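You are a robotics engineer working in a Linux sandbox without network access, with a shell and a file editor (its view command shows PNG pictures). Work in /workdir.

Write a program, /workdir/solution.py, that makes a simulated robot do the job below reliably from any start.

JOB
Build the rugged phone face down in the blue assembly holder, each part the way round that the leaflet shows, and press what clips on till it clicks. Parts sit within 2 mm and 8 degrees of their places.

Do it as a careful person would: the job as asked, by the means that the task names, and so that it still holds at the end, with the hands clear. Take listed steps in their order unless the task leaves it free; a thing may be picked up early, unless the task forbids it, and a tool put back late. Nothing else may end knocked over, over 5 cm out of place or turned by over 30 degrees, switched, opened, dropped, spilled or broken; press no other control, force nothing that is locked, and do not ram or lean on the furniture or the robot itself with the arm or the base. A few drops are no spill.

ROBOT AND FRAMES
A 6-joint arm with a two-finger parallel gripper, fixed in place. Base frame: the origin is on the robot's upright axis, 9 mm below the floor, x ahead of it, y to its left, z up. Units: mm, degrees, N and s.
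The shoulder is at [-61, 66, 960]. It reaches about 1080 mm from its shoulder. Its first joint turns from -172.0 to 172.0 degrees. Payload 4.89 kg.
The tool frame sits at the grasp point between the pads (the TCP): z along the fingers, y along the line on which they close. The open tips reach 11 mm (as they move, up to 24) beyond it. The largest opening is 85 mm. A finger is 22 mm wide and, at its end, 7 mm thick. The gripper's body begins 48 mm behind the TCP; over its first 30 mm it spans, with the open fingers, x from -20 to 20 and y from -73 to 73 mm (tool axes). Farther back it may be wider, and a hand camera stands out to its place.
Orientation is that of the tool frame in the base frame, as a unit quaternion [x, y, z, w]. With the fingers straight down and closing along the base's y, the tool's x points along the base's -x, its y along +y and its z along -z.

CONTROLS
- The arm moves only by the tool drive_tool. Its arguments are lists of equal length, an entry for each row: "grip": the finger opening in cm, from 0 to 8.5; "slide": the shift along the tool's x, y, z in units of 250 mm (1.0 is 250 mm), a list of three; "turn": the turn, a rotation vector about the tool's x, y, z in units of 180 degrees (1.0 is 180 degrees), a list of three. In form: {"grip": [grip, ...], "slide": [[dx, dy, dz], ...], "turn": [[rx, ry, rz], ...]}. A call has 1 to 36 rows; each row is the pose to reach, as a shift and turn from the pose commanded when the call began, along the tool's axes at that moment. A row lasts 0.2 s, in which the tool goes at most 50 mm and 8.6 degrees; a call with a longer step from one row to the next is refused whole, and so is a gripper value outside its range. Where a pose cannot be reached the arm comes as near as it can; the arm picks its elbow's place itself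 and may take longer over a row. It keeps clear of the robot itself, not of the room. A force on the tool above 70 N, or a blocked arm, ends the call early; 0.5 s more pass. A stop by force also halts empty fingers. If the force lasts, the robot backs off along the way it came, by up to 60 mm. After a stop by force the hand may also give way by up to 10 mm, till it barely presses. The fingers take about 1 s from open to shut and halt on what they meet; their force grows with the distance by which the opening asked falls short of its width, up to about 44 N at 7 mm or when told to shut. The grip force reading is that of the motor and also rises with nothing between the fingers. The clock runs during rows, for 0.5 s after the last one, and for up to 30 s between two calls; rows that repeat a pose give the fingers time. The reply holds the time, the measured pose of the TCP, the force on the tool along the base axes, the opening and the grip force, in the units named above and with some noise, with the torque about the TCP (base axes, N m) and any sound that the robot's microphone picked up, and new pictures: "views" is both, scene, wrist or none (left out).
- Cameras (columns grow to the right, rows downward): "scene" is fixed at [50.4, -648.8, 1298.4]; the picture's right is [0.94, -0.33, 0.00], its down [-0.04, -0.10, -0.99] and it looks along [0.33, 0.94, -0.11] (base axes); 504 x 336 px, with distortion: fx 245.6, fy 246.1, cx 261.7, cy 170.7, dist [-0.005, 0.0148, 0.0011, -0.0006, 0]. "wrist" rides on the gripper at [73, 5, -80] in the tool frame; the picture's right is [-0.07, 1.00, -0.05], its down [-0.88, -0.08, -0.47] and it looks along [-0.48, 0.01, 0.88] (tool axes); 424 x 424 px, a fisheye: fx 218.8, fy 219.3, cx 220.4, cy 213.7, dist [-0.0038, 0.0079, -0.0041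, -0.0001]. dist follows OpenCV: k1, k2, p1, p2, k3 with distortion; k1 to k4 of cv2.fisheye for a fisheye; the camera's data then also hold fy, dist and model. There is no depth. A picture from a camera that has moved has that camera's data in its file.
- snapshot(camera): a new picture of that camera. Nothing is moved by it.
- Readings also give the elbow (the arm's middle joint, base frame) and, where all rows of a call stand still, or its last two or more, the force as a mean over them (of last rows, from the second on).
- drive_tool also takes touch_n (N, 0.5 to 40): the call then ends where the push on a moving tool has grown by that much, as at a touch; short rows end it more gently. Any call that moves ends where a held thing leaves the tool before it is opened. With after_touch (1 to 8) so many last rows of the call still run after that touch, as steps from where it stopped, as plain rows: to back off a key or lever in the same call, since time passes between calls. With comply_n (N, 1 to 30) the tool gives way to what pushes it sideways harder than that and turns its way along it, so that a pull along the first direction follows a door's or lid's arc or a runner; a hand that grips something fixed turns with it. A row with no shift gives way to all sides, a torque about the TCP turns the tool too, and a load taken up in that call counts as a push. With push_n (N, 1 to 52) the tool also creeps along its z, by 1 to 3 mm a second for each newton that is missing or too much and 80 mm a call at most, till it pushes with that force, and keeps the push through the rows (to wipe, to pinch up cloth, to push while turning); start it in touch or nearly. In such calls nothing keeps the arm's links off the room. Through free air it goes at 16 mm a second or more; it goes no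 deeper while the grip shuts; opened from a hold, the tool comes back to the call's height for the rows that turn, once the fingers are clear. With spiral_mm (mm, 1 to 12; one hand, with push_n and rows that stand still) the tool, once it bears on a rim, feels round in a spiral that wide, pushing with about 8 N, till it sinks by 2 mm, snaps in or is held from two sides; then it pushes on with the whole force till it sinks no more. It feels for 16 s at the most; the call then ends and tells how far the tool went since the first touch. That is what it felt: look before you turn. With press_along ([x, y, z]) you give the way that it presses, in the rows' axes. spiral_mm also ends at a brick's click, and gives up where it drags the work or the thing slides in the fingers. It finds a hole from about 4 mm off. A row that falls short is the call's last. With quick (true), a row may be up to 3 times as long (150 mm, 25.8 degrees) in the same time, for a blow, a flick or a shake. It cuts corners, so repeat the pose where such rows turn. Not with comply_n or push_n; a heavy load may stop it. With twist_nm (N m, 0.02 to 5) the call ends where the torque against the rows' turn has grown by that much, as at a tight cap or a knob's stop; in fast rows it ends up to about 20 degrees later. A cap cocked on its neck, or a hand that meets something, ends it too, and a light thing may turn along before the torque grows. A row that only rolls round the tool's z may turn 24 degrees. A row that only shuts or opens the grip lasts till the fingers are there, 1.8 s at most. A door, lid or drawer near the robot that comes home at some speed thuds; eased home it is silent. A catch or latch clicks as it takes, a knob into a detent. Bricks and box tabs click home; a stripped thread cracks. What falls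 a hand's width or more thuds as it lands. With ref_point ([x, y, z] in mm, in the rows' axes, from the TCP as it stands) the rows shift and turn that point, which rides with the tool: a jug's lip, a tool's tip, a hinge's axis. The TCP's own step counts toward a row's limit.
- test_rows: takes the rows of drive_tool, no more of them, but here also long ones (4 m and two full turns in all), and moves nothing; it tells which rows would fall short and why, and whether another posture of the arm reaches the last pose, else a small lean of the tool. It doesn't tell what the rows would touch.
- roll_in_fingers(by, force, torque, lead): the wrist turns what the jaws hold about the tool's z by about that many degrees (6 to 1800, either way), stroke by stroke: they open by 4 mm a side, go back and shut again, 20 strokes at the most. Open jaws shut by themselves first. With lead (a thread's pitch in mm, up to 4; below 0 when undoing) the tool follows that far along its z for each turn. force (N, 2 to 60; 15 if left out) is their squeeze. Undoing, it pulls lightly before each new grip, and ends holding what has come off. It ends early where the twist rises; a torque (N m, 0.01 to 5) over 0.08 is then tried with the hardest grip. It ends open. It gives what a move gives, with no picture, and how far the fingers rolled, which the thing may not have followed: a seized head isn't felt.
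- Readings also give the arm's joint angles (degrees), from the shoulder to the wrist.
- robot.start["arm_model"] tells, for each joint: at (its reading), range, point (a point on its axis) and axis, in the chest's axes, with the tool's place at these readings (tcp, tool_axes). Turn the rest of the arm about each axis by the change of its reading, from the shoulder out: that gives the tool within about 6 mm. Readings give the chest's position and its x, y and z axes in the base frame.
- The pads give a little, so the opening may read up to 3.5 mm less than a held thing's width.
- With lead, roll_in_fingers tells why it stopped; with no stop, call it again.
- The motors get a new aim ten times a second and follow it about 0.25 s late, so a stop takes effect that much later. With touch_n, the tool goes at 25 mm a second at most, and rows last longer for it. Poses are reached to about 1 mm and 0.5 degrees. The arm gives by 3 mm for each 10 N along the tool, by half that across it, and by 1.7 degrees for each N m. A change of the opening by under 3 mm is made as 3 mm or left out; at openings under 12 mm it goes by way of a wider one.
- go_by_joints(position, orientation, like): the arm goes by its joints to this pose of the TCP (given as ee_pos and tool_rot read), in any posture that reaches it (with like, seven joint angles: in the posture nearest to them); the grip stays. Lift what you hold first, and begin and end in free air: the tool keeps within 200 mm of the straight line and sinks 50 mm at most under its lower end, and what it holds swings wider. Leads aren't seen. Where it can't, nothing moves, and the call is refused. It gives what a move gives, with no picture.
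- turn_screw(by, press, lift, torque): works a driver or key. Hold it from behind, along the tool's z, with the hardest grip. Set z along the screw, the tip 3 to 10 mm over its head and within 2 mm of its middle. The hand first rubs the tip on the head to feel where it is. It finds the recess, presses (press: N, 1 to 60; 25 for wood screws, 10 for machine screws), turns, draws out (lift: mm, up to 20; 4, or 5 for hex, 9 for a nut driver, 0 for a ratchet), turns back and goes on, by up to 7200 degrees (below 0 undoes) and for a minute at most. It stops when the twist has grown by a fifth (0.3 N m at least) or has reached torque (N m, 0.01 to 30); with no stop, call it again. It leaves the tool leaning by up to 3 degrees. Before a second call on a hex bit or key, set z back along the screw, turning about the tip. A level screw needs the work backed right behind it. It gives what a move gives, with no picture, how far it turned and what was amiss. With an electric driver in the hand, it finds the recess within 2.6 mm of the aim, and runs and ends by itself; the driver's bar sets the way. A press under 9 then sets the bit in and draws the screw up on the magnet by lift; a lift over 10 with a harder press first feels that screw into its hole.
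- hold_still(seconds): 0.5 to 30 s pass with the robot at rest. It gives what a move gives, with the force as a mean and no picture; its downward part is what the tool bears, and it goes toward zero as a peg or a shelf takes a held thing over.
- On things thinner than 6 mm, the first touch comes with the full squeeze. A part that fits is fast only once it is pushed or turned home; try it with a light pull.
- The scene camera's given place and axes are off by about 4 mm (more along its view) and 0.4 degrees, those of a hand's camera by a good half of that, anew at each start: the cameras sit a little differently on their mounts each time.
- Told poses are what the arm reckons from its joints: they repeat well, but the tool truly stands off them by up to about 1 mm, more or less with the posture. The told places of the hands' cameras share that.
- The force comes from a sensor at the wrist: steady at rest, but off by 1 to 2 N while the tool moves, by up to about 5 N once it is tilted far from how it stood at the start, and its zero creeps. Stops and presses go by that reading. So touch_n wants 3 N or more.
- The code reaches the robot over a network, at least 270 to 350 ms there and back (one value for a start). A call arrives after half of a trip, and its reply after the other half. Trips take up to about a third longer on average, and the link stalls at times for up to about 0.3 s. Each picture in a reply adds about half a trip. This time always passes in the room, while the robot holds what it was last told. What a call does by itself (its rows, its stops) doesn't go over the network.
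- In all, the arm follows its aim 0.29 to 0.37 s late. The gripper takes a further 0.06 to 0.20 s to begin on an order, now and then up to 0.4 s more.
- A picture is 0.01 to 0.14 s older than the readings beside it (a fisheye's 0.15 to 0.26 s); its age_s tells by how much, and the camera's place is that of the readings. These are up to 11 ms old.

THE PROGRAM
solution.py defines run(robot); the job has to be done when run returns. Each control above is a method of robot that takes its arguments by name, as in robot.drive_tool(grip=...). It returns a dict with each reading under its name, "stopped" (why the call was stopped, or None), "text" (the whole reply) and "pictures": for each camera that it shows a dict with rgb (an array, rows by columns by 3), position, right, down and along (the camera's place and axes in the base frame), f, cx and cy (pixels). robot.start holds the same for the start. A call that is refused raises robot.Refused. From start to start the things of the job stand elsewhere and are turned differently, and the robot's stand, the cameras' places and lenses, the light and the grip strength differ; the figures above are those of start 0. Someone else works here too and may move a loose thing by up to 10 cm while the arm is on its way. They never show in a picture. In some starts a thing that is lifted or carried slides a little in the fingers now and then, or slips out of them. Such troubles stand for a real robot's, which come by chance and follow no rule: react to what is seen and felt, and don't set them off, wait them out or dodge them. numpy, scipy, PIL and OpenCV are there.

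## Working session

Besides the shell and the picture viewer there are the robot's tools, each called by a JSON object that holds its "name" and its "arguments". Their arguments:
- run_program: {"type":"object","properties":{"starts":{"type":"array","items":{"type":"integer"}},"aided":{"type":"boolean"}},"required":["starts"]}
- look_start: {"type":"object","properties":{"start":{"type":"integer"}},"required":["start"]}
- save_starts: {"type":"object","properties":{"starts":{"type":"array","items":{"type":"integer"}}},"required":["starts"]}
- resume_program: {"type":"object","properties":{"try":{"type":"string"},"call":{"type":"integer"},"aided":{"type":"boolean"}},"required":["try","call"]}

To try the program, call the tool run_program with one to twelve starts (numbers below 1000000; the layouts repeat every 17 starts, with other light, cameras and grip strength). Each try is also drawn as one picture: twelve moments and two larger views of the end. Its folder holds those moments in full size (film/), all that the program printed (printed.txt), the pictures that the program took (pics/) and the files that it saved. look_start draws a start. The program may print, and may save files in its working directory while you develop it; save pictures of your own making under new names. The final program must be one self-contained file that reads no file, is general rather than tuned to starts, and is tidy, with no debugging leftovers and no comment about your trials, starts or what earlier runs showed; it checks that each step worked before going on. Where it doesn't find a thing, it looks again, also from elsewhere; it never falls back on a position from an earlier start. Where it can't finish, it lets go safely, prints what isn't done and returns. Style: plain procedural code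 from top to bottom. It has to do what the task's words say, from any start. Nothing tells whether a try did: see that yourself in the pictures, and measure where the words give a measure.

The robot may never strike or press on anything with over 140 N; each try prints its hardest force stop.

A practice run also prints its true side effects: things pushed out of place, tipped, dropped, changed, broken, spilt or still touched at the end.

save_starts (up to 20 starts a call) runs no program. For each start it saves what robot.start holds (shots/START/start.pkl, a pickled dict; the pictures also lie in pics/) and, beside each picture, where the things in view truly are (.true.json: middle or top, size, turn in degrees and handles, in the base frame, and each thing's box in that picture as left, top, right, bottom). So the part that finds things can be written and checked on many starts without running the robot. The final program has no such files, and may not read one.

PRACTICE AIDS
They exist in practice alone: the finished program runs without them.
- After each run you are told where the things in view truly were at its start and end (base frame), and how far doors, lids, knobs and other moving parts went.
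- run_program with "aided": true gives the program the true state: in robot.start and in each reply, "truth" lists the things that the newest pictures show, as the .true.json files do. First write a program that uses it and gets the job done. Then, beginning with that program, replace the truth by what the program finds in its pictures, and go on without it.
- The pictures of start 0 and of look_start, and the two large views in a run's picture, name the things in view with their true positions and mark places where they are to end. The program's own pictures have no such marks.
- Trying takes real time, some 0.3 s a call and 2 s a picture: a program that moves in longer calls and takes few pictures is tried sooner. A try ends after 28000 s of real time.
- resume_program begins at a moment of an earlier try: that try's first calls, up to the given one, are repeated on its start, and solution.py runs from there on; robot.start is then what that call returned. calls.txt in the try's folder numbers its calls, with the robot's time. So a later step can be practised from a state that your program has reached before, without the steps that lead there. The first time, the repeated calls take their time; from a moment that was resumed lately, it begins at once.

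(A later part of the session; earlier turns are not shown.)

```bash
cd /workdir && cat src/a_head.py src/b_vision.py
```

```text
"""Builds the rugged phone face down in the blue assembly holder.

Things are found by drawing their shapes into the wrist camera's pictures and moving the
drawing until it matches. Lengths are in mm, angles in degrees, poses are 4 x 4 matrices.
A thing's own axes are those it has in the holder: the holder's label at -x, the phone's
top at +y, z up from its underside.
"""
from collections import namedtuple
from functools import lru_cache

import cv2
import numpy as np
from scipy.linalg import block_diag
from scipy.spatial.transform import Rotation as Rot

# ---------------------------------------------------------------- what the things look like

COLOURS = dict(back=(112, 113, 116), black=(38, 38, 38), dark=(56, 56, 57), grey=(90, 90, 90),
               steel=(150, 150, 150), white=(200, 198, 195), amber=(160, 103, 38), orange=(165, 72, 42),
               gold=(175, 140, 78), teal=(45, 70, 72), green=(58, 92, 62), yellow=(190, 155, 42),
               copper=(150, 87, 48), red=(150, 65, 62), blue=(48, 73, 130), beige=(150, 140, 117),
               plate=(35, 75, 135), label=(130, 150, 180))
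SHADES = dict(top=1.0, side=0.8, end=0.8, pocket=1.2)
BOTH = (-1, 1)
BAYS = ((-16, 56, 9.7, 9.7, .3), (0, 56, 15.7, 8.7, .3), (16, 56, 10.7, 10.7, 9), (0, 31.5, 50.7, 34.8, .3),
        (0, -14, 46.7, 52.9, .3), (-11.5, -51, 24.7, 16.8, .3), (13.5, -51, 20.7, 16.8, .3))
SOCKETS = ((-16, 8, 13.5, 13.5), (0, 8, 10.5, 10.5), (16, 3, 14.5, 22.5), (-15.5, -9, 14.4, 11.5), (0, -12, 12.4, 6.4))

# A shape is a stack of rounded blocks: colour, x, y, width, length, corner radius, from z, to z and,
# if it runs askew, its slant. A block that ends below its start is a pocket.
SHAPES = dict(
    holder=[('plate', 0, 0, 107.4, 170.9, 6.4, -10, 0)]
    + [(c, 45.1 * i, 77.2 * j, d, d, 9, 0, 0) for c, d in (('steel', 7.2), ('grey', 3.1)) for i in BOTH for j in BOTH]
    + [('white', 33.4 * i, 42 * j, 7.6, 15.6, 1, 0, 6.3) for i in BOTH for j in BOTH]
    + [('white', 0, 70.3 * j, 23.7, 7.6, 1, 0, 6.3) for j in BOTH] + [('label', -46.1, 0, 5.4, 41, 0, 0, 0)],
    screen=[('black', 0, 0, 57.8, 132, 7.3, 0, 4), ('steel', 0, 0, 51.1, 120.1, 3, 4, 4),
            ('amber', 0, -21, 11.6, 45.4, 1.5, 4, 4), ('amber', 0, -44, 33.6, 21.5, 1.5, 4, 4),
            ('dark', 0, -46, 15.7, 5.6, 0, 4, 4)],
    frame=[('steel', 0, 0, 57.8, 132, 7.3, 0, 5)] + [('dark', *bay, 5, 3.2) for bay in BAYS],
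    shell=[('orange', 0, 0, 57.8, 132, 7.3, 0, 9.8)]
    + [('black', 20 * i, 56 * j, 9.75, 9.75, 9, 9.8, 7.6) for i in BOTH for j in BOTH]
    + [('black', -7, 39.5, 36.7, 19.75, 2.8, 9.8, 7.6), ('grey', -16, 39.5, 10.5, 10.5, 9, 7.5, 7.5),
       ('grey', 0, 39.5, 7.9, 7.9, 9, 7.5, 7.5)]
    + [('dark', 0, 14.1 - 7.03 * i, 39.9, 2.4, 9, 9.8, 9.8) for i in range(9)],
    logic=[('teal', 0, 0, 50, 34, 1, 0, 1.8)] + [('gold', x, y, w + 1.8, h + 1.8, .5, 1.8, 3) for x, y, w, h in SOCKETS]
    + [('dark', *socket, .2, 3, 1.6) for socket in SOCKETS],
    battery=[('black', 0, 0, 45.8, 51.9, 1, 0, 6), ('yellow', 0, 21.5, 44.7, 7.9, .3, 6, 6),
             ('grey', 0, 10.3, 26.8, 4.3, 0, 6, 6)],
    link=[('black', 1.55, 33.1, 11.8, 5.5, .3, 0, 5.2), ('white', -2.8, -33.7, 8.7, 4.5, .3, 2, 5.2),
          ('amber', -.55, -25.3, 8.1, 12.2, 0, 4.4, 5.2, .35), ('amber', 1.55, 5.9, 8.1, 50.3, 0, 4.4, 5.2)],
    ringer=[('black', 0, 0, 19.9, 15.9, 1.5, 0, 6.2), ('steel', 0, 0, 17, 13, 1, 6.2, 6.2)]
    + [('dark', 2.2 * i, 0, 1, 10.4, .4, 6.2, 6.2) for i in range(-3, 4)],
    port=[('green', 0, 0, 24, 16, 1, 0, 3), ('gold', 7, 4, 9.1, 5.2, .3, 3, 3.8), ('white', -3, -4.4, 7.9, 6.5, .5, 3, 5.8)],
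    shield=[('copper', 0, 0, 13.9, 21.9, .6, 0, 5.2)]
    + [('dark', 3.5 * i, 7 * j, 1.2, 1.2, 9, 5.2, 5.2) for i in BOTH for j in BOTH],
    guard=[('dark', 0, 0, 35.9, 18.9, 2.9, 0, 4.3)]
    + [(c, 8 * i, 0, d, d, 9, z, 5.2) for c, d, z in (('white', 12.9, 4.3), ('black', 10.1, 5.2)) for i in BOTH],
    ear=[('black', 0, 0, 14.9, 7.9, 1.4, 0, 5.4), ('gold', 0, 0, 12.2, 5.4, 1.6, 5.4, 5.4)],
    selfie=[('red', 0, 0, 9, 9, 1, 0, 5), ('white', 0, 0, 8.2, 8.2, 9, 5, 6.2), ('dark', 0, 0, 5.8, 5.8, 9, 6.2, 6.2),
            ('white', 0, 0, 1.8, 1.8, 9, 6.2, 6.2)],
    wide=[('blue', 0, 0, 10, 10, 1, 0, 5), ('steel', 0, 0, 9.1, 9.1, 9, 5, 6.3), ('black', 0, 0, 6.6, 6.6, 9, 6.3, 6.3),
          ('white', 0, 0, 1.8, 1.8, 9, 6.3, 6.3)],
    large=[('beige', 0, 0, 13, 13, 1, 0, 5), ('white', 0, 0, 11.8, 11.8, 9, 5, 6.3), ('black', 0, 0, 8.9, 8.9, 9, 6.3, 6.3)],
    reader=[('white', 0, 0, 13.8, 10.8, .5, 0, 5.2)]
    + [('gold', 3.4 * i, 2.1 * j, 2.4, 3.2, .2, 5.2, 5.2) for i in (-1, 0, 1) for j in BOTH],
    bumper=[('black', 0, 0, 9, 9, 9, 0, 5.6)],
    motor=[('steel', 0, 0, 9.9, 9.9, 9, 0, 5.4), ('yellow', 0, 0, 6.6, 6.6, 9, 5.4, 5.4)])

LARGE = ('screen', 'frame', 'shell', 'logic', 'battery', 'link')  # these lie on the parts board, the others on the module board

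# In how many turns a part looks and fits the same.
ROUND = 72
SYMMETRY = dict(ear=2, ringer=2, reader=2, shield=2, guard=2, selfie=4, wide=4, large=4, motor=ROUND, bumper=ROUND)


def add_faces(name):
    """A small part that has fallen may lie on its side, top or end. Enters these as plain blocks; gives their names."""
    colour, _, _, w, h, r, _, body = SHAPES[name][0]
    top = max(block[7] for block in SHAPES[name])
    faces = {name + ' on its side': (w, (body + top) / 2, .3, 0, h, 2)}
    if len(SHAPES[name]) > 1:
        faces[name + ' on its top'] = (w, h, r, 0, top, SYMMETRY.get(name, 2))
    if h < w < 16:
        faces[name + ' on its end'] = (h, top, .3, 0, w, 2)
    for face, (*block, symmetry) in faces.items():
        SHAPES[face], SYMMETRY[face] = [(colour, 0, 0, *block)], symmetry
    return list(faces)


FACES = {name: [name] + ([] if name in LARGE else add_faces(name)) for name in list(SHAPES)[1:]}

# ---------------------------------------------------------------- the leaflet's steps

# on, at: what the part goes on, and where.      side: where the camera stands out, as a turn from the part's x.
# hold: where the fingers' middle goes, so that they clear the part's neighbours.
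# width, edge, depth: the part between the fingers, the height of its edge, and how far the tips go below that.
# clips: whether it is pressed till it clicks.   feel: where it is pressed or felt, if not where it is held.
Step = namedtuple('Step', 'name on at side hold width edge depth clips feel', defaults=[()])
STEPS = [Step('screen', 'holder', (0, 0, 0), -90, (0, 0), 58, 4, 3.9, False),
         Step('frame', 'holder', (0, 0, 4), -90, (0, 0), 58, 5.2, 4.6, True, [(0, 6, 5)]),
         Step('ear', 'frame', (0, 56, 3.2), 0, (-3, 0), 8, 5.4, 3.6, False),
         Step('selfie', 'frame', (-16, 56, 3.2), 0, (-5.5, 0), 9, 5.6, 3.8, False),
         Step('motor', 'frame', (16, 56, 3.2), 180, (5.5, 0), 10, 5.4, 3.8, False),
         Step('port', 'frame', (-11.5, -51, 3.2), 0, (0, 0), 16, 3, 3.2, False, [(-3, -3, 5.8), (14, 5, 3.7)]),
         Step('ringer', 'frame', (13.5, -51, 3.2), 180, (1.5, 0), 16, 6.2, 4, False),
         Step('logic', 'frame', (0, 31.5, 3.2), -90, (0, 0), 50, 1.8, 3.3, False, [(-14, -9, 3), (14, 7, 3)]),
         Step('large', 'logic', (-16, 8, 1.6), -90, (0, -4), 13, 5.6, 3.8, True),
         Step('wide', 'logic', (0, 8, 1.6), 180, (5, 0), 10, 5.6, 3.8, True),
         Step('reader', 'logic', (-15.5, -9, 1.6), -90, (0, -5), 14, 5.2, 3.5, True),
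         Step('shield', 'logic', (16, 3, 1.6), -90, (0, -12), 14, 5.2, 3.5, True, [(0, 0, 5.2)]),
         Step('battery', 'frame', (0, -14, 3.2), -90, (0, 0), 46, 6, 3.8, False, [(-12, -17, 6), (12, 17, 6)]),
         Step('link', 'logic', (-1.55, -45.1, 1.6), -90, (1.55, 31), 12, 5.2, 3.6, True, [(1.55, 25.7, 5.2), (-2.8, -38, 5.2)]),
         Step('shell', 'frame', (0, 0, 5.2), -90, (0, 0), 58, 9.8, 6.5, True),
         Step('guard', 'shell', (-7, 39.5, 7.6), 0, (0, 0), 19, 5.2, 3.8, True)]
STEPS += [Step('bumper', 'shell', (20 * i, 56 * j, 7.6), -90, (0, 3 + 3 * j), 9, 5.6, 3.9, True) for j in BOTH for i in BOTH]
DROPS = dict(wide=2.5)  # let go so far above the seat, as the fingers would brush its neighbours lower down
PRESS_LEANS = dict(link=6)  # press with the fingers leaned so far, as they would bear on its neighbours too

# ---------------------------------------------------------------- state

CAMERA = dict(fix=np.eye(4), mounts=[])  # the wrist camera's told place on the hand, and its correction
ARM = {}                                 # the robot, its last readings and the pose last commanded
KIT = dict(scale=1.0, built=[], levels={}, surveys={}, route=[])  # its size against SHAPES, and what is known of its parts

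# ---------------------------------------------------------------- geometry


def pose(p=(0, 0, 0), yaw=0.0, R=None):
    T = np.eye(4)
    T[:3, 3] = p
    T[:3, :3] = Rot.from_euler('z', yaw, degrees=True).as_matrix() if R is None else R
    return T


def twist(d):
    return pose(d[:3], R=Rot.from_rotvec(d[3:6]).as_matrix())


def inv(T):
    return np.linalg.inv(T)


def apply(T, points):
    return np.asarray(points, float) @ T[:3, :3].T + T[:3, 3]


def shifted(T, d):
    return pose(d) @ T


def raised(T, h):
    return shifted(T, (0, 0, h))


def at_height(T, z):
    return raised(T, z - T[2, 3])


def yaw_of(T):
    return np.degrees(np.arctan2(T[1, 0] - T[0, 1], T[0, 0] + T[1, 1]))


def apart(A, B):
    return np.linalg.norm((A - B)[:2, 3])


def first(entry):
    return entry[0]


def sized(*lengths):
    return KIT['scale'] * np.array(lengths, float).squeeze()


def height(name):
    return sized(max(block[7] for block in SHAPES[name]))


def tip_reach(gap):
    """How far the fingertips reach beyond the TCP at this opening."""
    return np.interp(gap, (0, 10, 20, 30, 40, 50, 60, 70, 78, 85),
                     (24.1, 24.4, 24.35, 23.8, 22.8, 21.2, 19.1, 16.4, 13.7, 11.0))

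# ---------------------------------------------------------------- the wrist camera


def make_view(picture, gap):
    axes = np.stack([picture['right'], picture['down'], picture['along']], 1)
    return dict(told=pose(picture['position'], R=Rot.from_matrix(axes).as_matrix()), gap=gap,
                rgb=picture['rgb'].astype(np.float32) / np.float32(CAMERA.get('cast', 1)), k=picture['dist'],
                f=np.array([picture['f'], picture['fy']]), c=np.array([picture['cx'], picture['cy']]))


def eye(view):
    return view['told'] @ CAMERA['fix']


def hand(view):
    return view['told'] @ inv(CAMERA['mount'])


def bend(view, angle):
    return np.polyval([*view['k'][::-1], 1], angle * angle)


def pixels(view, points):
    """Where points given in the camera's axes lie in the picture."""
    r = np.hypot(points[..., 0], points[..., 1]) + 1e-9
    angle = np.arctan2(r, points[..., 2])
    return view['c'] + view['f'] * points[..., :2] * (angle * bend(view, angle) / r)[..., None]


def rays(view, uv):
    q = (uv - view['c']) / view['f']
    angle = r = np.linalg.norm(q, axis=-1) + 1e-9
    for _ in range(4):
        angle = r / bend(view, angle)
    return np.concatenate([q * (np.sin(angle) / r)[..., None], np.cos(angle)[..., None]], -1)


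def clear_pixels(view):
    """The pixels that show neither the gripper nor the lens's rim."""
    if 'clear' not in view:
        n = len(view['rgb'])
        view['clear'] = cv2.circle(np.zeros((n, n), np.uint8), (n // 2, n // 2), int(0.51 * n), 1, -1)
        to_eye = inv(CAMERA['mount'] @ CAMERA['fix'])
        g, tip = view['gap'] / 2, tip_reach(view['gap'])
        links = ((12, [(g - 0.4, tip + 0.8), (g + 9, tip + 0.8), (g + 9, tip - 38), (g - 0.4, tip - 38)]),
                 (15, [(g + 1, tip - 33), (g + 26, tip - 33), (g + 26, tip - 60), (g + 1, tip - 60)]),
                 (20, [(g - 1, tip - 45), (g + 34, tip - 45), (g + 56, -70), (g / 3, -70)]),
                 (22, [(0, -54), (80, -54), (80, -85), (0, -85)]))
        for side in BOTH:
            for x, profile in links:
                corners = [(a, side * y, z) for a in (-x, x) for p, q in zip(profile, profile[1:] + profile[:1])
                           for y, z in np.linspace(p, q, 4)]
                uv = np.round(16 * pixels(view, apply(to_eye, corners))).astype(np.int32)
                cv2.fillConvexPoly(view['clear'], cv2.convexHull(uv), 0, shift=4)
    return view['clear']

# ---------------------------------------------------------------- drawing shapes


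def blur(image, sigma):
    return cv2.GaussianBlur(image, (0, 0), sigma).reshape(image.shape)


@lru_cache(maxsize=None)
def outline(x, y, w, h, r, slant=0.0):
    r = max(0.01, min(r, w / 2, h / 2))
    corners = []
    for k, (sx, sy) in enumerate(((1, 1), (-1, 1), (-1, -1), (1, -1))):
        a = (k + np.linspace(0, 1, 7 if r > 1.2 else 3)) * np.pi / 2
        corners += list(np.stack([sx * (w / 2 - r) + r * np.cos(a), sy * (h / 2 - r) + r * np.sin(a)], 1))
    xy = np.concatenate([np.linspace(a, b, int(np.ceil(np.linalg.norm(b - a) / 6 - 1e-6)), endpoint=False)
                         for a, b in zip(corners, corners[1:] + corners[:1])])
    xy[:, 0] += slant * xy[:, 1]
    return xy + (x, y)


def lifted(xy, z):
    return np.column_stack([xy, np.full(len(xy), z)])


def edge_points(shape):
    return KIT['scale'] * np.concatenate([lifted(outline(*b[1:6], *b[8:]), z) for b in shape for z in b[6:8]])


def paint(canvas, project, shape, camera, faces, owner):
    """Fills each face of the shape with its number in faces, as seen from the point camera."""
    def corners(xy, z):
        return np.round(16 * np.clip(project(KIT['scale'] * lifted(xy, z)), -2e4, 2e4)).astype(np.int32)

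    def fill(polygons, colour, face):
        if len(polygons):
            cv2.fillPoly(canvas, polygons, faces.setdefault((owner, colour, face), len(faces)), shift=4)

    camera = np.divide(camera, KIT['scale'])
    for colour, x, y, w, h, r, z0, z1, *slant in shape:
        xy = outline(x, y, w, h, r, *slant)
        if z1 < z0:
            r = min(r, w / 2, h / 2)
            floor = xy + (camera[:2] - xy) * (z0 - z1) / (camera[2] - z1) - (x, y)
            core = np.clip(floor, (r - w / 2, r - h / 2), (w / 2 - r, h / 2 - r))
            floor = core + (floor - core) * np.minimum(1, r / (np.linalg.norm(floor - core, axis=1)[:, None] + 1e-9))
            fill([corners(xy, z0)], colour, 'pocket')
            fill([corners(floor + (x, y), z0)], colour, 'top')
            continue
        top = corners(xy, z1)
        if z1 > z0:
            foot, edge = corners(xy, z0), np.roll(xy, -1, 0) - xy
            facing = edge[:, 1] * (camera[0] - xy[:, 0]) > edge[:, 0] * (camera[1] - xy[:, 1])
            crosswise = abs(edge[:, 0]) > abs(edge[:, 1])
            walls = np.stack([top, np.roll(top, -1, 0), np.roll(foot, -1, 0), foot], 1)
            fill(walls[facing & crosswise], colour, 'end')
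            fill(walls[facing & ~crosswise], colour, 'side')
        fill([top], colour, 'top')


def draw(things, size, softness):
    """The share of each pixel that each face covers, the faces, and their usual colours."""
    w, h = size
    fine = 8 if w * h < 9000 else 4
    canvas = np.zeros((h * fine, w * fine), np.uint8)
    faces = {(None, 'back', 'top'): 0}
    for owner, (shape, project, camera) in enumerate(things):
        paint(canvas, lambda points: (project(points) + 0.5) * fine - 0.5, shape, camera, faces, owner)
    cell = (np.arange(h * fine) // fine * w)[:, None] + np.arange(w * fine) // fine
    shares = np.bincount((cell * len(faces) + canvas).ravel(), minlength=w * h * len(faces)) / fine ** 2
    usual = np.float32([np.multiply(COLOURS[colour], SHADES[face]) for _, colour, face in faces])
    return blur(np.float32(shares).reshape(h, w, -1), softness), list(faces), usual

# ---------------------------------------------------------------- finding a shape in a picture

HUES = np.float32([[0.58, 0.71, 0.41], [0.58, -0.71, 0.41], [0.58, 0, -0.82]])  # to brightness, redness, yellowness
GRAIN = np.float32([40, 5, 5])  # the variance in each of these that means nothing
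UNSEEN = -1.0
DIMMEST = 0.4  # the share of the light that is left in the deepest shadow
SMALL = 16  # how far a small part reaches from its middle, at most


def plan_view(view, around, n, cell, softness):
    """The level of the pose around as a map of n cells each way: its colours, what is in sight, and its points."""
    x, y = np.meshgrid(*[np.arange(-n, n + 1) * cell] * 2)
    points = np.dstack([x, y, 0 * x]) + around[:3, 3]
    uv = np.float32(pixels(view, apply(inv(eye(view)), points)))
    seen = np.float32(cv2.remap(clear_pixels(view), uv, None, cv2.INTER_NEAREST))
    return cv2.remap(blur(view['rgb'], softness), uv, None, cv2.INTER_LINEAR) * seen[..., None], seen, points


def spot_holder(view, around):
    """The pose of a blue rectangle of about the holder's size at the level of the pose around, or None."""
    image, _, points = plan_view(view, around, 150, 2, 1)
    for blueness in (1.6, 1.3, 2.0):
        blue = np.uint8(image[..., 2] > blueness * image[..., 0] + 5)
        for patch in cv2.findContours(blue, cv2.RETR_EXTERNAL, cv2.CHAIN_APPROX_NONE)[0]:
            (u, v), (w, h), angle = cv2.minAreaRect(patch)
            share = 2 * np.sort((w, h)) / SHAPES['holder'][0][3:5]
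            if 0.7 < share.min() and share.max() < 1.3 and cv2.contourArea(patch) > 0.7 * w * h:
                return pose(points[0, 0] + (2 * u, 2 * v, 0), angle + 90 * (w > h))
    return None


@lru_cache(maxsize=None)
def extent(name):
    return max(np.linalg.norm(outline(*b[1:6]), axis=1).max() for b in SHAPES[name])


def edge_directions(image):
    """The direction of the edge at each pixel, as a vector at twice its angle; sharp edges all count alike."""
    slope = cv2.Sobel(image, -1, 1, 0, scale=1 / 8) + 1j * cv2.Sobel(image, -1, 0, 1, scale=1 / 8)
    field = (slope * slope).sum(-1)
    field /= abs(field) + 2 * GRAIN[0]
    return np.dstack([field.real, field.imag])


def likeness(image, edges, seen, name, yaw, cell, softness):
    """How well the part, seen from above, would explain the map at each place (1 at best).

    Small parts are judged by brightness and hue; large ones, which mirror the lamps, by edges and hue.
    """
    half, turn = int(extent(name) / cell) + 6, pose(yaw=yaw)
    things = [(SHAPES[name], lambda p: apply(turn, p)[:, :2] / cell + half, (0, 0, 1e5))]
    shares, _, usual = draw(things, (2 * half + 1,) * 2, softness)
    region = cv2.dilate(np.float32(shares.max(-1) < 0.8), cv2.getStructuringElement(cv2.MORPH_ELLIPSE, (9, 9)))
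    area, norm = region.sum(), np.linalg.norm(shares[..., 0] * region)
    back, front = shares[..., 0] * region / norm, shares[..., 1:] @ usual[1:] @ HUES * region[..., None]

    def total(a, kernel):
        return cv2.matchTemplate(np.float32(a), np.float32(kernel), cv2.TM_CCORR)

    def unexplained(channels):
        """The share of the pattern that is left with the best background and the best strength of the part."""
        match, weight, misfit, spread, least = 0, 1, 0, 0, 0.6
        for c in channels:
            shown, shared = image[..., c], (front[..., c] * back).sum()
            power, ground = total(shown * shown, region) + area * GRAIN[c], total(shown, back)
            match += total(shown, front[..., c] - back * shared)
            weight += ((front[..., c] - back * shared) ** 2).sum()
            misfit += power - ground ** 2
            spread += power - total(shown, region) ** 2 / area
            if c == 0:
                least *= np.maximum(DIMMEST, (ground - shared) / norm / (COLOURS['back'] @ HUES)[0])
        gain = np.clip(match / weight, least, 1.8)
        return (misfit - gain * (2 * match - gain * weight)) / spread

    if extent(name) < SMALL:
        left, needed = unexplained([0]) * unexplained([1, 2]), 0.98
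    else:
        drawn = edge_directions(shares @ usual)
        match = sum(total(edges[..., c], drawn[..., c]) for c in (0, 1))
        strength = np.sqrt((total((edges * edges).sum(-1), region) + 0.02 * area) * (drawn * drawn).sum())
        left, needed = (1 - match / strength) * np.maximum(0.9, unexplained([1, 2])), 0.75
    return np.pad(np.where(total(seen, region) > needed * area, np.maximum(1 - left, -0.9), UNSEEN), half)


def spot(view, name, places, radius, count=1):
    """For each place, the likeliest poses of the part lying level within the radius, as (likeness, pose)."""
    grain = (eye(view)[2, 3] - places[0][2, 3]) / view['f'][0]
    cell, top, symmetry = max(grain, min(2.5, extent(name) / 20)), height(name), SYMMETRY.get(name, 1)
    yaws = np.linspace(0, 360 / symmetry, int(np.ceil(2.6 * extent(name) / cell / symmetry)), endpoint=False)
    rim = int(extent(name) / cell) + 6
    maps = [plan_view(view, raised(P, top), int(radius / cell) + rim, cell, 0.8 * cell / grain) for P in places]
    image, seen, _ = map(np.concatenate, zip(*maps))
    edges = edge_directions(image) * cv2.erode(seen, np.ones((3, 3)))[..., None]
    image, softness = image @ HUES, np.hypot(0.8, 0.7 * grain / cell)
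    scores = np.array([likeness(image, edges, seen, name, yaw, cell, softness) for yaw in yaws])
    found = []
    for (_, _, points), score in zip(maps, np.split(scores, len(maps), 1)):
        score, points = score[:, rim:-rim, rim:-rim], points[rim:-rim, rim:-rim] - (0, 0, top)
        best = score.max(0)
        peaks = np.argwhere(best == cv2.dilate(best, np.ones((rim, rim))))
        peaks = peaks[np.argsort(-best[tuple(peaks.T)])[:count]]
        found += [(best[i, j], pose(points[i, j], yaws[score[:, i, j].argmax()])) for i, j in peaks]
    return found

# ---------------------------------------------------------------- fitting a shape to pictures

SLIDE, SINK, TILT, TURN, SCALE, MOUNT = (0, 1), (2,), (3, 4), (5,), (6,), (7, 8, 9, 10, 11, 12)


def window(view, shape, T):
    """The corner of a box round the thing in the picture, and which of the box's pixels count."""
    uv = pixels(view, apply(inv(eye(view)) @ T, edge_points(shape)))
    low, high = np.clip([np.floor(uv.min(0)) - 7, np.ceil(uv.max(0)) + 8], 0, len(view['rgb'])).astype(int)
    if (high - low).min() < 8:
        return low, np.zeros((1, 1))
    mask = np.zeros((high - low)[::-1], np.uint8)
    cv2.fillConvexPoly(mask, cv2.convexHull(np.round(uv - low).astype(np.int32)), 1)
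    mask = cv2.dilate(mask, cv2.getStructuringElement(cv2.MORPH_ELLIPSE, (9, 9)))
    return low, np.float32(mask * clear_pixels(view)[low[1]:high[1], low[0]:high[0]])


def detail(image, mask):
    """The edges within the mask, without the slow changes that light and shadow bring."""
    m = mask[..., None]
    return (blur(image * m, 0.6) / (blur(m, 0.6) + 1e-6) - blur(image * m, 3.0) / (blur(m, 3.0) + 1e-6))[mask > 0]


def tint(shares, usual, image, mask):
    """Colours the drawn faces like the image: gives the colours and each pixel's contrast, misfit and weight."""
    on = mask > 0
    drawn, shown = detail(shares, mask), detail(image, mask)
    usual = usual * image[on].mean(0) / (shares[on] @ usual).mean(0)
    weight, contrast = np.ones((2, len(shown), 1), np.float32)
    sums = np.zeros(mask.shape + (2,), np.float32)
    for _ in range(3):
        A = drawn * contrast
        colours = usual + np.linalg.solve((A * weight).T @ A + 0.05 * np.eye(len(usual)), (A * weight).T @ (shown - A @ usual))
        model = drawn @ colours
        sums[on] = np.stack([(model * shown).sum(1), (model * model).sum(1)], 1)
        local = blur(sums, 7)[on] + 0.15 * sums[on][:, 1].mean() + 1e-6
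        contrast = np.clip(local[:, :1] / local[:, 1:], 0.4, 1.8)
        misfit = shown - contrast * model
        error = (misfit * misfit).sum(1, keepdims=True)
        noise = 6 * np.median(error) + 0.15 * (shown * shown).sum(1).mean() + 1e-6
        weight = 1 / (1 + error / noise)
    return np.float32(colours), contrast, misfit, weight / noise, 1 - error.sum() / ((shown * shown).sum() + 1e-6)


def compare(view, things, which, softness):
    """Normal equations for one thing's shift, turn and scale and the camera's shift and turn; and the fit's quality."""
    shape, T = things[which]
    low, mask = window(view, shape, T)
    if mask.sum() < 40:
        return np.zeros((13, 13)), np.zeros(13), 0.0
    (h, w), on, to_eye = mask.shape, mask > 0, inv(eye(view))
    image = (blur(view['rgb'], softness) if softness else view['rgb'])[low[1]:low[1] + h, low[0]:low[0] + w]
    shares, faces, usual = draw([(s, lambda p, C=to_eye @ U: pixels(view, apply(C, p)) - low, inv(to_eye @ U)[:3, 3])
                                 for s, U in things], (w, h), np.hypot(softness, 0.7))
    colours, contrast, misfit, weight, quality = tint(shares, usual, image, mask)
    own = shares[on] @ np.float32([owner == which for owner, _, _ in faces]) > 0.01
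    to_thing = inv(to_eye @ T)
    sight = rays(view, np.stack(np.meshgrid(np.arange(w), np.arange(h)), -1) + low)
    drop = sized(max(block[7] for block in shape)) - 1 - to_thing[2, 3]
    points = sight * np.clip(drop / np.minimum(sight @ to_thing[2, :3], -1e-3), 20, 900)[..., None]
    uv = pixels(view, points)
    flow = np.stack([(pixels(view, points + 0.01 * e) - uv) / 0.01 for e in np.eye(3)], -1)
    down, right = np.gradient(shares @ colours, axis=(0, 1))
    change = -(right[..., None] * flow[..., None, 0, :] + down[..., None] * flow[..., None, 1, :])
    change = detail(np.float32(change).reshape(h, w, 9), mask).reshape(-1, 3, 3) * contrast[..., None]
    P = points[on][:, None]
    Q, moved = apply(to_thing, P), change @ to_thing[:3, :3].T
    J = np.concatenate([moved, np.cross(Q, moved), (moved * Q).sum(-1, keepdims=True), -change, -np.cross(P, change)], -1)
    weighted = (J * (weight * own[:, None])[..., None]).reshape(-1, 13).T
    return weighted @ J.reshape(-1, 13), weighted @ misfit.ravel(), quality


def fit(views, shape, T, free, under=(), over=(), softnesses=(1.5, 0)):
    """Moves the shape, between the things under and over it, until it matches the views."""
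    free = list(free)
    for softness in softnesses:
        for _ in range(12):
            things = [*under, (shape, T), *over]
            H, g, quality = map(sum, zip(*[compare(view, things, len(under), softness) for view in views]))
            step = np.zeros(13)
            step[free] = np.linalg.solve(H[np.ix_(free, free)] + 1e-3 * np.eye(len(free)), g[free])
            size = abs(step * (1, 1, 1, 20, 20, 20, 50, 1, 1, 1, 100, 100, 100)).max()
            step /= max(1, size / 5)
            T = T @ twist(step[:6])
            KIT['scale'] *= 1 + step[6]
            CAMERA['fix'] = CAMERA['fix'] @ twist(step[7:])
            if size < 0.02 + 0.04 * softness:
                break
    return T, quality / len(views)
```

```bash
cd /workdir && cat src/c_arm.py && sed -n 1,300p src/d_job.py
```

```text
# ---------------------------------------------------------------- the arm

DOWN = pose(R=np.diag([1.0, -1.0, -1.0]))
SPREAD = 0.11  # how far the hand gives outward for each newton that it presses down


def note(reply):
    ARM['at'] = pose(reply['ee_pos'], R=Rot.from_quat(reply['tool_rot']).as_matrix())
    ARM['gap'], ARM['push'] = reply['finger_gap'], reply['wrist_force'][2]
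    ARM['clicked'] = ARM.get('clicked') or any(sound in str(reply.get('heard')) for sound in ('snap', 'click'))
    return reply


def begin(robot):
    note(robot.start)
    ARM.update(robot=robot, aim=ARM['at'], grip=min(85.0, ARM['gap']), chest=np.array(robot.start['chest position']))


def posture(T):
    """How far the arm stretches for this pose of the tool, and the angle of its last joint."""
    wrist = T[:3, 3] - 242 * T[:3, 2] - ARM['chest'] - (60, 0, 0)
    swing = np.arctan2(wrist[1], wrist[0]) - np.arcsin(min(1, 134 / np.hypot(*wrist[:2])))
    across = np.array([-np.sin(swing), np.cos(swing), 0])
    link = np.cross(T[:3, 2], across)
    link /= np.linalg.norm(link)
    return np.linalg.norm(wrist - 134 * across - 100 * link), np.degrees(np.arctan2(T[:3, 1] @ link, T[:3, 1] @ across))


def reachable(*poses):
    return all(stretch < 806 and abs(roll) < 171 for stretch, roll in map(posture, poses))


def within_reach(T):
    while posture(T)[0] > 800:
        T = shifted(T, -0.01 * T[:3, 3] * (1, 1, 0))
    return T


def fingers_at(point, side, gap, lean=0):
    """The tool's pose with the fingers' lowest edge at the point; a lean above 0 lifts the camera."""
    a = np.radians(lean)
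    tips = pose((-11 * np.clip(lean / 25, -1, 1), 0, tip_reach(gap)))
    return pose(point, side) @ pose((0, 0, (11 - abs(tips[0, 3])) * abs(np.sin(a)))) @ DOWN @ twist([0, 0, 0, 0, a, 0]) @ inv(tips)


def line(A, B, stride):
    """Rows from A to B, turning the way that keeps the last joint within its range."""
    turn = Rot.from_matrix(A[:3, :3].T @ B[:3, :3])
    roll = 2 * np.arctan2(*turn.as_quat()[2:])
    lean = (turn * Rot.from_rotvec([0, 0, -roll])).as_rotvec()
    roll += 2 * np.pi * np.round((np.radians(posture(B)[1] - posture(A)[1]) - roll) / (2 * np.pi))
    way = (B - A)[:3, 3]
    n = int(np.ceil(max(np.linalg.norm(way) / stride, np.degrees(np.hypot(roll, np.linalg.norm(lean))) / 8.2, 0.5)))
    return [pose(A[:3, 3] + f * way, R=A[:3, :3] @ (Rot.from_rotvec(f * lean) * Rot.from_rotvec([0, 0, f * roll])).as_matrix())
            for f in np.arange(1, n + 1) / n]


def drive(rows, **options):
    """Runs the rows and keeps track of the commanded pose. Tells whether they ran to their end."""
    for k in range(0, len(rows), 36):
        A, B = ARM['aim'], rows[k:k + 36][-1]
        steps = [inv(A) @ T for T in rows[k:k + 36]]
        reply = note(ARM['robot'].drive_tool(
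            grip=[ARM['grip'] / 10] * len(steps), slide=[(D[:3, 3] / 250).tolist() for D in steps],
            turn=[(Rot.from_matrix(D[:3, :3]).as_rotvec() / np.pi).tolist() for D in steps], **options))
        off, askew = (ARM['at'] - B)[:3, 3], Rot.from_matrix(ARM['at'][:3, :3] @ B[:3, :3].T).as_rotvec()
        if 'measured one' in reply['text']:
            ARM['aim'] = ARM['at']
        elif options:
            way = A[:3, 2] if 'push_n' in options else (B - A)[:3, 3]
            ARM['aim'] = shifted(B, way * (way @ off) / (way @ way + 1e-9))
        else:
            trust = 0.2 * (max(np.linalg.norm(D[:3, 3]) for D in steps) > 2.5)
            ARM['aim'] = pose(B[:3, 3] + off * np.where(abs(off) > 1, trust > 0, trust),
                              R=Rot.from_rotvec(askew * np.where(abs(askew) > 0.011, trust > 0, trust / 2)).as_matrix() @ B[:3, :3])
        if reply['stopped']:
            return False
    return True


def go(*poses, grip=None, stride=45, rest=0, **options):
    """Moves through the poses by at most stride mm a row, then stays for so many rows."""
    if grip is not None:
        ARM['grip'] = float(np.clip(grip, 0, 85))
    path = [ARM['aim'], *poses]
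    return drive([row for A, B in zip(path, poses) for row in line(A, B, stride)] + path[-1:] * rest, **options)


def travel(T, clearance=32, **options):
    """Goes to the pose with the fingertips at least so high over the holder's plate on the way."""
    z = KIT['holder'][2, 3] + tip_reach(0) + clearance
    over = [at_height(U, z) for U in (ARM['aim'], T) if U[2, 3] < z - 1]
    return go(*[U for U in over for _ in range(2)], T, **options)


def settle(T, tolerance, unloaded):
    """The arm stops up to half a millimetre off, differently each time: comes in anew until it stands well.

    Gives up when the upward force has grown from its unloaded reading, as then something is in the way.
    """
    for k in range(10):
        if (abs(T - ARM['at'])[:3, 3] <= np.multiply(tolerance, 1 + k / 8)).all() or ARM['push'] > unloaded + 3:
            break
        swerve = 1.8 * (tolerance[0] < 0.5)
        if not go(shifted(T, (swerve * np.cos(2.4 * k), swerve * np.sin(2.4 * k), 4)), T, stride=3):
            break


def look():
    view = make_view(ARM['robot'].snapshot(camera='wrist')['pictures']['wrist'], ARM['gap'])
    if len(CAMERA['mounts']) < 12:
        CAMERA['mounts'].append(inv(ARM['at']) @ view['told'])
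        mounts = np.array(CAMERA['mounts'])
        CAMERA['mount'] = pose(mounts[:, :3, 3].mean(0), R=Rot.from_matrix(mounts[:, :3, :3]).mean().as_matrix())
    return view


def look_down(point):
    """A picture from a camera at the point, or as near to it as the arm reaches."""
    T = within_reach(pose(np.add(point, (0, -73, -80)), 90) @ DOWN)
    go(at_height(ARM['aim'], max(ARM['aim'][2, 3], T[2, 3] - 30)), T, grip=85, rest=1)
    return look()


def bear_down(force):
    """Presses with the force. Under load the arm spreads outward, so the hand is drawn in by as much."""
    outward = ARM['aim'][:3, 3] * (1, 1, 0) / np.hypot(*ARM['aim'][:2, 3])
    return go(shifted(ARM['aim'], SPREAD * (ARM['push'] - force) * outward), stride=0.55, rest=8, push_n=force)


def touch(T, above=4, below=6):
    """Lowers the shut fingers lightly onto what lies near the pose; gives how far above the pose they stop."""
    go(raised(T, above), stride=8)
    go(raised(T, -below), stride=1, touch_n=3)
    return (ARM['at'] - T)[2, 3]

# ---------------------------------------------------------------- the holder

STACK = ('holder', 'screen', 'frame', 'logic', 'link', 'shell')


def find_holder():
    """Finds the holder, and by it the kit's scale and the camera's true place and colour cast."""
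    for x, y in ((600, 340), (600, 160), (600, 520), (600, -20), (480, 700), (480, 340), (480, -200)):
        bench = pose(ARM['chest'] + (x, y, -210))
        H = spot_holder(look_down(bench[:3, 3] + (0, 0, 340)), shifted(bench, (60, 0, 0)))
        if H is None:
            continue
        views = [look_down(H[:3, 3] + (-20, dy, 230)) for dy in (-40, 20, 80)]
        H = spot_holder(views[1], H)
        if H is None:
            continue
        H, quality = fit(views, SHAPES['holder'], H, SLIDE + SINK + TURN + SCALE, softnesses=(4, 2))
        if quality > 0.6 and 0.8 < KIT['scale'] < 1.2:
            return measure_holder(min(H, H @ pose(yaw=180), key=lambda T: -T[0, 1]))
        KIT['scale'] = 1.0
    return False


def measure_holder(H):
    views = []
    for side, lean, place in ((180, (0, 0), (-70, 0, 55)), (180, (0, 0), (-10, 0, 55)), (270, (0, 0), (-10, 0, 55)),
                              (270, (0, 25), (-40, 0, 60)), (270, (0, 0), (-75, 35, 55)), (270, (25, 0), (-70, -20, 65)),
                              (270, (-25, 0), (-70, 20, 65)), (360, (0, 0), (-70, 0, 55)), (360, (0, 0), (-10, 0, 55))):
        T = H @ pose(yaw=side) @ pose(place) @ DOWN @ twist([0, 0, 0, *np.radians(lean), 0])
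        go(within_reach(T), rest=1)
        views.append(look())
    shape = SHAPES['holder']
    H, _ = fit(views, shape, H, SLIDE + SINK + TURN + SCALE + MOUNT, softnesses=(3,))
    H = max(H, H @ pose(yaw=180), key=lambda T: sum(compare(view, [(shape, T)], 0, 1.5)[2] for view in views))
    plate = H @ fingers_at((0, 0, 0), 0, 0)
    go(raised(plate, 15), grip=0, rest=4)
    H = raised(H, touch(plate))
    go(raised(plate, 30))
    H, quality = fit(views, shape, H, SLIDE + TURN + SCALE + MOUNT)
    blocks = [plan_view(view, H @ pose(sized(b[1], b[2], b[7])), 1, 1, 0.5) for view in views for b in shape if b[0] == 'white']
    white = np.median(np.concatenate([image[seen > 0] for image, seen, _ in blocks]), 0)
    CAMERA['cast'] = white / white.mean()
    KIT['holder'] = H
    return quality > 0.6


def seat(step):
    return KIT.get(step.on, KIT['holder']) @ pose(sized(*step.at))


def assembly(name):
    """The shape of a part together with what has been built onto it."""
    shape, rim = list(SHAPES[name]), max(block[7] for block in SHAPES[name])
    for step in KIT['built']:
        if step.on == name and step.name not in ('screen', 'frame', 'link'):
            x, y, z = step.at
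            shape += [(b[0], b[1] + x, b[2] + y, *b[3:6], min(max(b[6] + z, rim), max(b[6:8]) + z), b[7] + z) for b in assembly(step.name)]
    return shape


def phone(focus=None):
    """What stands in the holder, as the things under the part in focus and the things over it."""
    stack = [name for name in ('holder', 'screen', 'frame') if name in KIT]
    things = [(assembly(name), KIT[name]) for name in stack]
    link = [(SHAPES['link'], KIT['link'])] if 'link' in KIT and 'shell' not in KIT else []
    if focus in stack:
        return things[:stack.index(focus)], link
    return things, link


def on_holder(points):
    return (abs(apply(inv(KIT['holder']), points))[..., :2] < sized(*SHAPES['holder'][0][3:5]) / 2).all(-1)


def standing(points):
    """How high the holder and what is built so far stand at these points; beside them, the bench."""
    z = np.full(len(points), KIT['holder'][2, 3] + sized(SHAPES['holder'][0][6]))
    for shape, T in sum(phone(), []):
        local = apply(inv(T), points)[:, :2] / KIT['scale']
        for block in shape:
            z[(2 * abs(local - block[1:3]) < block[3:5]).all(1)] = T[2, 3] + sized(block[7])
    return z


def realign(view, name, held=()):
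    """Corrects the known pose of a thing in the holder by the view, and with it those of the things on top."""
    under, over = phone(name)
    before = KIT[name]
    T, _ = fit([view], assembly(name), before, SLIDE + TURN, under, [*over, *held], (0,))
    if apart(T, before) < 2.5:
        KIT.update({each: T @ inv(before) @ KIT[each] for each in STACK[STACK.index(name):] if each in KIT})

# ---------------------------------------------------------------- planning a grasp


Grasp = namedtuple('Grasp', 'point side width lean', defaults=[0])  # in the part's axes, as fingers_at takes them


def turns(name, P):
    """The poses in which the part looks and fits as it does in P."""
    return [P @ pose(yaw=yaw) for yaw in range(0, 360, max(30, 360 // SYMMETRY.get(name, 1)))]


def pinches(name):
    """The ways to pinch a part, square on or askew: the side, the width between the fingers, and the skew."""
    return [(side + skew, (width + 8 * abs(np.sin(np.radians(skew)))) / np.cos(np.radians(skew)), abs(skew))
            for side, width in zip((90, 0, 270, 180), sized(*SHAPES[name][0][3:5] * 2))
            for skew in (range(-21, 22, 7) if name in ('logic', 'battery') else (0,))
            if width < 70 and (name != 'link' or side % 180)]


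def leaned(name, P, grasp):
    """The grasp, leaned as far as the arm needs to reach it, with its lowest edge so much deeper; or None."""
    x, y, z = grasp.point
    for lean in sorted(range(-20, 51, 2), key=abs):
        low = max(z - 11 * abs(np.sin(np.radians(lean))), min(z, -3.6 if name in LARGE else 0.4))
        option = grasp._replace(point=(x, y, low), lean=lean)
        if reachable(P @ fingers_at(*option), raised(P @ fingers_at(*option), 36)):
            return option
    return None


def can_seat(step, grasp):
    """Whether the arm can seat the part with this grasp, rather than only bring it nearer."""
    upright = abs(grasp.lean) <= dict(screen=16, frame=16, logic=0, link=0).get(step.name, 8)
    return upright and (grasp.side - step.side) % 180 == 0 and reachable(raised(seat(step) @ fingers_at(*grasp), 30))


def plan_grasp(step, P):
    """The pose of a part on a pedestal, turned to suit the arm, and the grasp for it; or None if it is out of reach."""
    point = (*sized(*step.hold), sized(step.edge) - step.depth)
    ways = [(step.side, sized(step.width), 0), (step.side + 180, sized(step.width), 2)]
    if step.hold == (0, 0):
        ways += [(side, width, 20 + skew / 2) for side, width, skew in pinches(step.name)]
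    plans = []
    for U in turns(step.name, P):
        for side, width, cost in ways:
            grasp = leaned(step.name, U, Grasp(point, side, width))
            if grasp:
                strain = abs(posture(U @ fingers_at(*grasp))[1]) / 100 + max(grasp.lean / 4, -grasp.lean / 3)
                if SYMMETRY.get(step.name) == 4:  # a square part goes in as it is laid out, not crosswise
                    strain += 10 * round((U[:3, 0] @ KIT['layout'][:3, 1]) ** 2)
                plans.append((strain + (cost if can_seat(step, grasp) else max(cost, 19)), U, grasp))
    return min(plans, key=first)[1:] if plans else None


def clutter(views, name, P, places):
    """How much stands at these places round the part (in its axes): on the holder as built, elsewhere by the edges seen."""
    block = sized(*SHAPES[name][0][1:5])
    points = apply(P, lifted(places[(abs(places - block[:2]) > block[2:] / 2 + 3).any(1)], height(name) / 2))
    columns = points + np.array([[(0, 0, z)] for z in (0, 5, 10)])
    edges = [cv2.remap(view['edges'], np.float32(pixels(view, apply(inv(eye(view)), columns))), None, cv2.INTER_LINEAR)
             for view in views]
    return np.where(on_holder(points), standing(points) > points[:, 2], np.median(edges, 0).max(0)).mean()


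def plan_rescue(name, P, views, tried):
    """For a part that lies anywhere, the untried grasp with the most room: its drawbacks, the part's pose, the grasp."""
    x, y, w, h, _, _, edge = sized(*SHAPES[name][0][1:])
    low = -3 if name in LARGE and name != 'link' else min(0, edge - 4.5)
    plans = [(np.inf, P, None)]
    for U in turns(name, P)[:3]:
        for side, width, skew in pinches(name):
            feet = [(u, finger * (width / 2 + v), 0) for u in range(-13, 14) for v in range(-1, 14) for finger in BOTH]
            for shift in np.linspace(-1, 1, 5) * max(8, (w + h - width) / 4):
                grasp = leaned(name, U, Grasp(apply(pose((x, y, low), side), (shift, 0, 0)), side, width))
                if grasp:
                    T = U @ fingers_at(*grasp)
                    crowded = clutter(views, name, U, apply(pose(grasp.point, side), feet)[:, :2])
                    again = sum(np.exp(-(apart(T, S) / 8) ** 2) * (T[:3, 1] @ S[:3, 1]) ** 8 for S in tried)
                    strain = abs(shift) / 800 + (skew + abs(grasp.lean)) / 300 + abs(posture(T)[1]) / 2e4 + T[2, 1] ** 2
                    plans.append((crowded + 0.2 * again + strain, U, grasp))
    return min(plans, key=first)

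# ---------------------------------------------------------------- finding a part on its pedestal


# Stations of the camera, from the holder's middle.
PARTS_BOARD = tuple((-40, y, 210) for y in (150, 215, 280, 340))
MODULE_BOARD = tuple((x, y, 165) for x in (-110, -30, 50) for y in (-130, -205, -280))
WHOLE_BENCH = tuple((x, y, 210) for x in (-100, 10) for y in range(-200, 420, 100))
PEDESTAL = 3.5  # about how far the parts on the boards lie above the holder's plate


def board_of(name):
    return PARTS_BOARD if name in LARGE else MODULE_BOARD


def survey(stations):
    return [dict(look_down(KIT['holder'][:3, 3] + station), station=station) for station in stations]


def blank_out(views, name, P):
    """From now on, the views don't count where they show this thing."""
    for view in views:
        uv = np.clip(pixels(view, apply(inv(eye(view)) @ P, edge_points(SHAPES[name]))), -2e3, 2e3)
        cv2.fillConvexPoly(clear_pixels(view), cv2.convexHull(np.int32(uv.round())), 0)


def rival_likeness(view, name, P):
    """How much the place looks like another small part that is still to be built in."""
    rivals = {step.name for step in STEPS if step not in KIT['built']} - {name, *LARGE} if extent(name) < SMALL else ()
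    return max([0] + [spot(view, rival, [P], 3 if extent(rival) < SMALL else 11)[0][0] for rival in rivals])


def candidates(name, views):
    """Places where the part may lie, the likeliest first: its merit, its pose and the two views that show it best."""
    level, radius = KIT['holder'][2, 3] + sized(PEDESTAL), 165 if name in LARGE else 110
    sightings = [entry for view in views for entry in spot(view, name, [at_height(eye(view), level)], radius, 6)]
    places = []
    for _, P in sorted(sightings, key=first, reverse=True):
        if len(places) < 8 and all(apart(P, Q) > 15 for Q in places):
            places.append(P)
    ranked = []
    for spots in zip(*[spot(view, name, places, 6) for view in views]):
        a, b = np.argsort([-score for score, _ in spots])[:2]
        own, P = spots[a]
        merit = (own + max(0, spots[b][0])) / 2 + 2 * min(0.1, own - rival_likeness(views[a], name, P))
        ranked.append((merit, P, [views[a], views[b]]))
    return sorted(ranked, key=first, reverse=True)


def look_over(T):
    """A picture from nearly straight above what the fingers would hold in the pose T."""
    back = -T[:3, 0] * (1, 1, 0) / np.hypot(*T[:2, 0])
    poses = [shifted(raised(T, 33), way * back) for way in (45, 30, 15, 0)]
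    travel(next((U for U in poses if reachable(U)), poses[-1]), grip=85, rest=2)
    return look()


def level_of(step, P, grasp):
    """The height of the part's underside: as felt before nearby on its board, or else felt on its top now."""
    felt = KIT['levels'].setdefault(board_of(step.name), [])
    for Q in felt[::-1]:
        if step.name not in LARGE or apart(P, Q) < 250 and abs(P - Q)[2, 3] < 2.5:
            return Q[2, 3]
    point = sized(*step.feel[0]) if step.clips and step.feel else (0, 0, height(step.name))
    top = P @ fingers_at(point, grasp.side, 0, grasp.lean)
    go(raised(top, 16), grip=0, rest=5)
    felt.append(raised(P, touch(top, 8, 10)))
    go(raised(ARM['aim'], 16), stride=8)
    return felt[-1][2, 3]


def fit_either_way(views, name, P, free, under=()):
    """Fits the part as it lies in P and, if that makes a difference, end for end; gives the better fit."""
    free += TURN * (SYMMETRY.get(name) != ROUND)
    fits = [fit(views, SHAPES[name], P @ pose(yaw=yaw), free, under) for yaw in (0, 180)[:2 - (name in SYMMETRY)]]
    return max(fits, key=lambda result: result[1])


def inspect(step, P, far_views=None):
    """Looks closely at a place. If the part lies there on a pedestal, gives its pose and the grasp for it.

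    Without views from farther off, the height of P is taken as known.
    """
    name, shape = step.name, SHAPES[step.name]
    free = SLIDE + TURN * (SYMMETRY.get(name) != ROUND)
    plan = plan_grasp(step, P)
    if plan is None:
        return None
    above = look_over(plan[0] @ fingers_at(*plan[1]))
    score, P = spot(above, name, [P], 12)[0]
    if score < max(0.15 if extent(name) < SMALL else 0.43, rival_likeness(above, name, P) - 0.08):
        return None
    P, quality = fit_either_way([above], name, P, SLIDE)
    plan = plan_grasp(step, P)
    if quality < 0.6 or plan is None:
        return None
    P, grasp = plan
    if far_views:
        P, _ = fit(far_views + [above], shape, P, SLIDE + SINK, softnesses=(2, 1))
        if abs(P - plan[0])[2, 3] > (22 if name in LARGE else 5.5):
            return None
        P, _ = fit([above], shape, at_height(P, level_of(step, P, grasp)), free)
    go(raised(P @ fingers_at(*grasp), 14), grip=grasp.width + 25, rest=3)
    beside = look()
    Q, quality = fit([beside], shape, P, SLIDE)
    if quality < 0.4 or apart(P, Q) > 2.5:
        return None
    return fit([above, beside], shape, P, free, softnesses=(0,))[0], grasp


def find(step):
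    """Looks for the part on its board: where the last views of it suggest, then in new views, then from elsewhere.

    Gives its pose and the grasp for it; failing that, the likeliest place and None.
    """
    board = board_of(step.name)
    for attempt, stations in enumerate((board, board, np.add(board, (-20, 25, 10)))):
        if attempt or board not in KIT['surveys']:
            KIT['surveys'][board] = survey(stations)
            blank_out(KIT['surveys'][board], 'holder', KIT['holder'])
        ranked = candidates(step.name, KIT['surveys'][board])
        for merit, P, pair in ranked[:1 + 2 * attempt]:
            if merit < 0.3:
                break
            if step.name not in LARGE:  # should the part fall on its way, it will stand out against these views
                KIT['route'] = survey(np.linspace((0, 50, 160), (*(P - KIT['holder'])[:2, 3], 160), 4))
```

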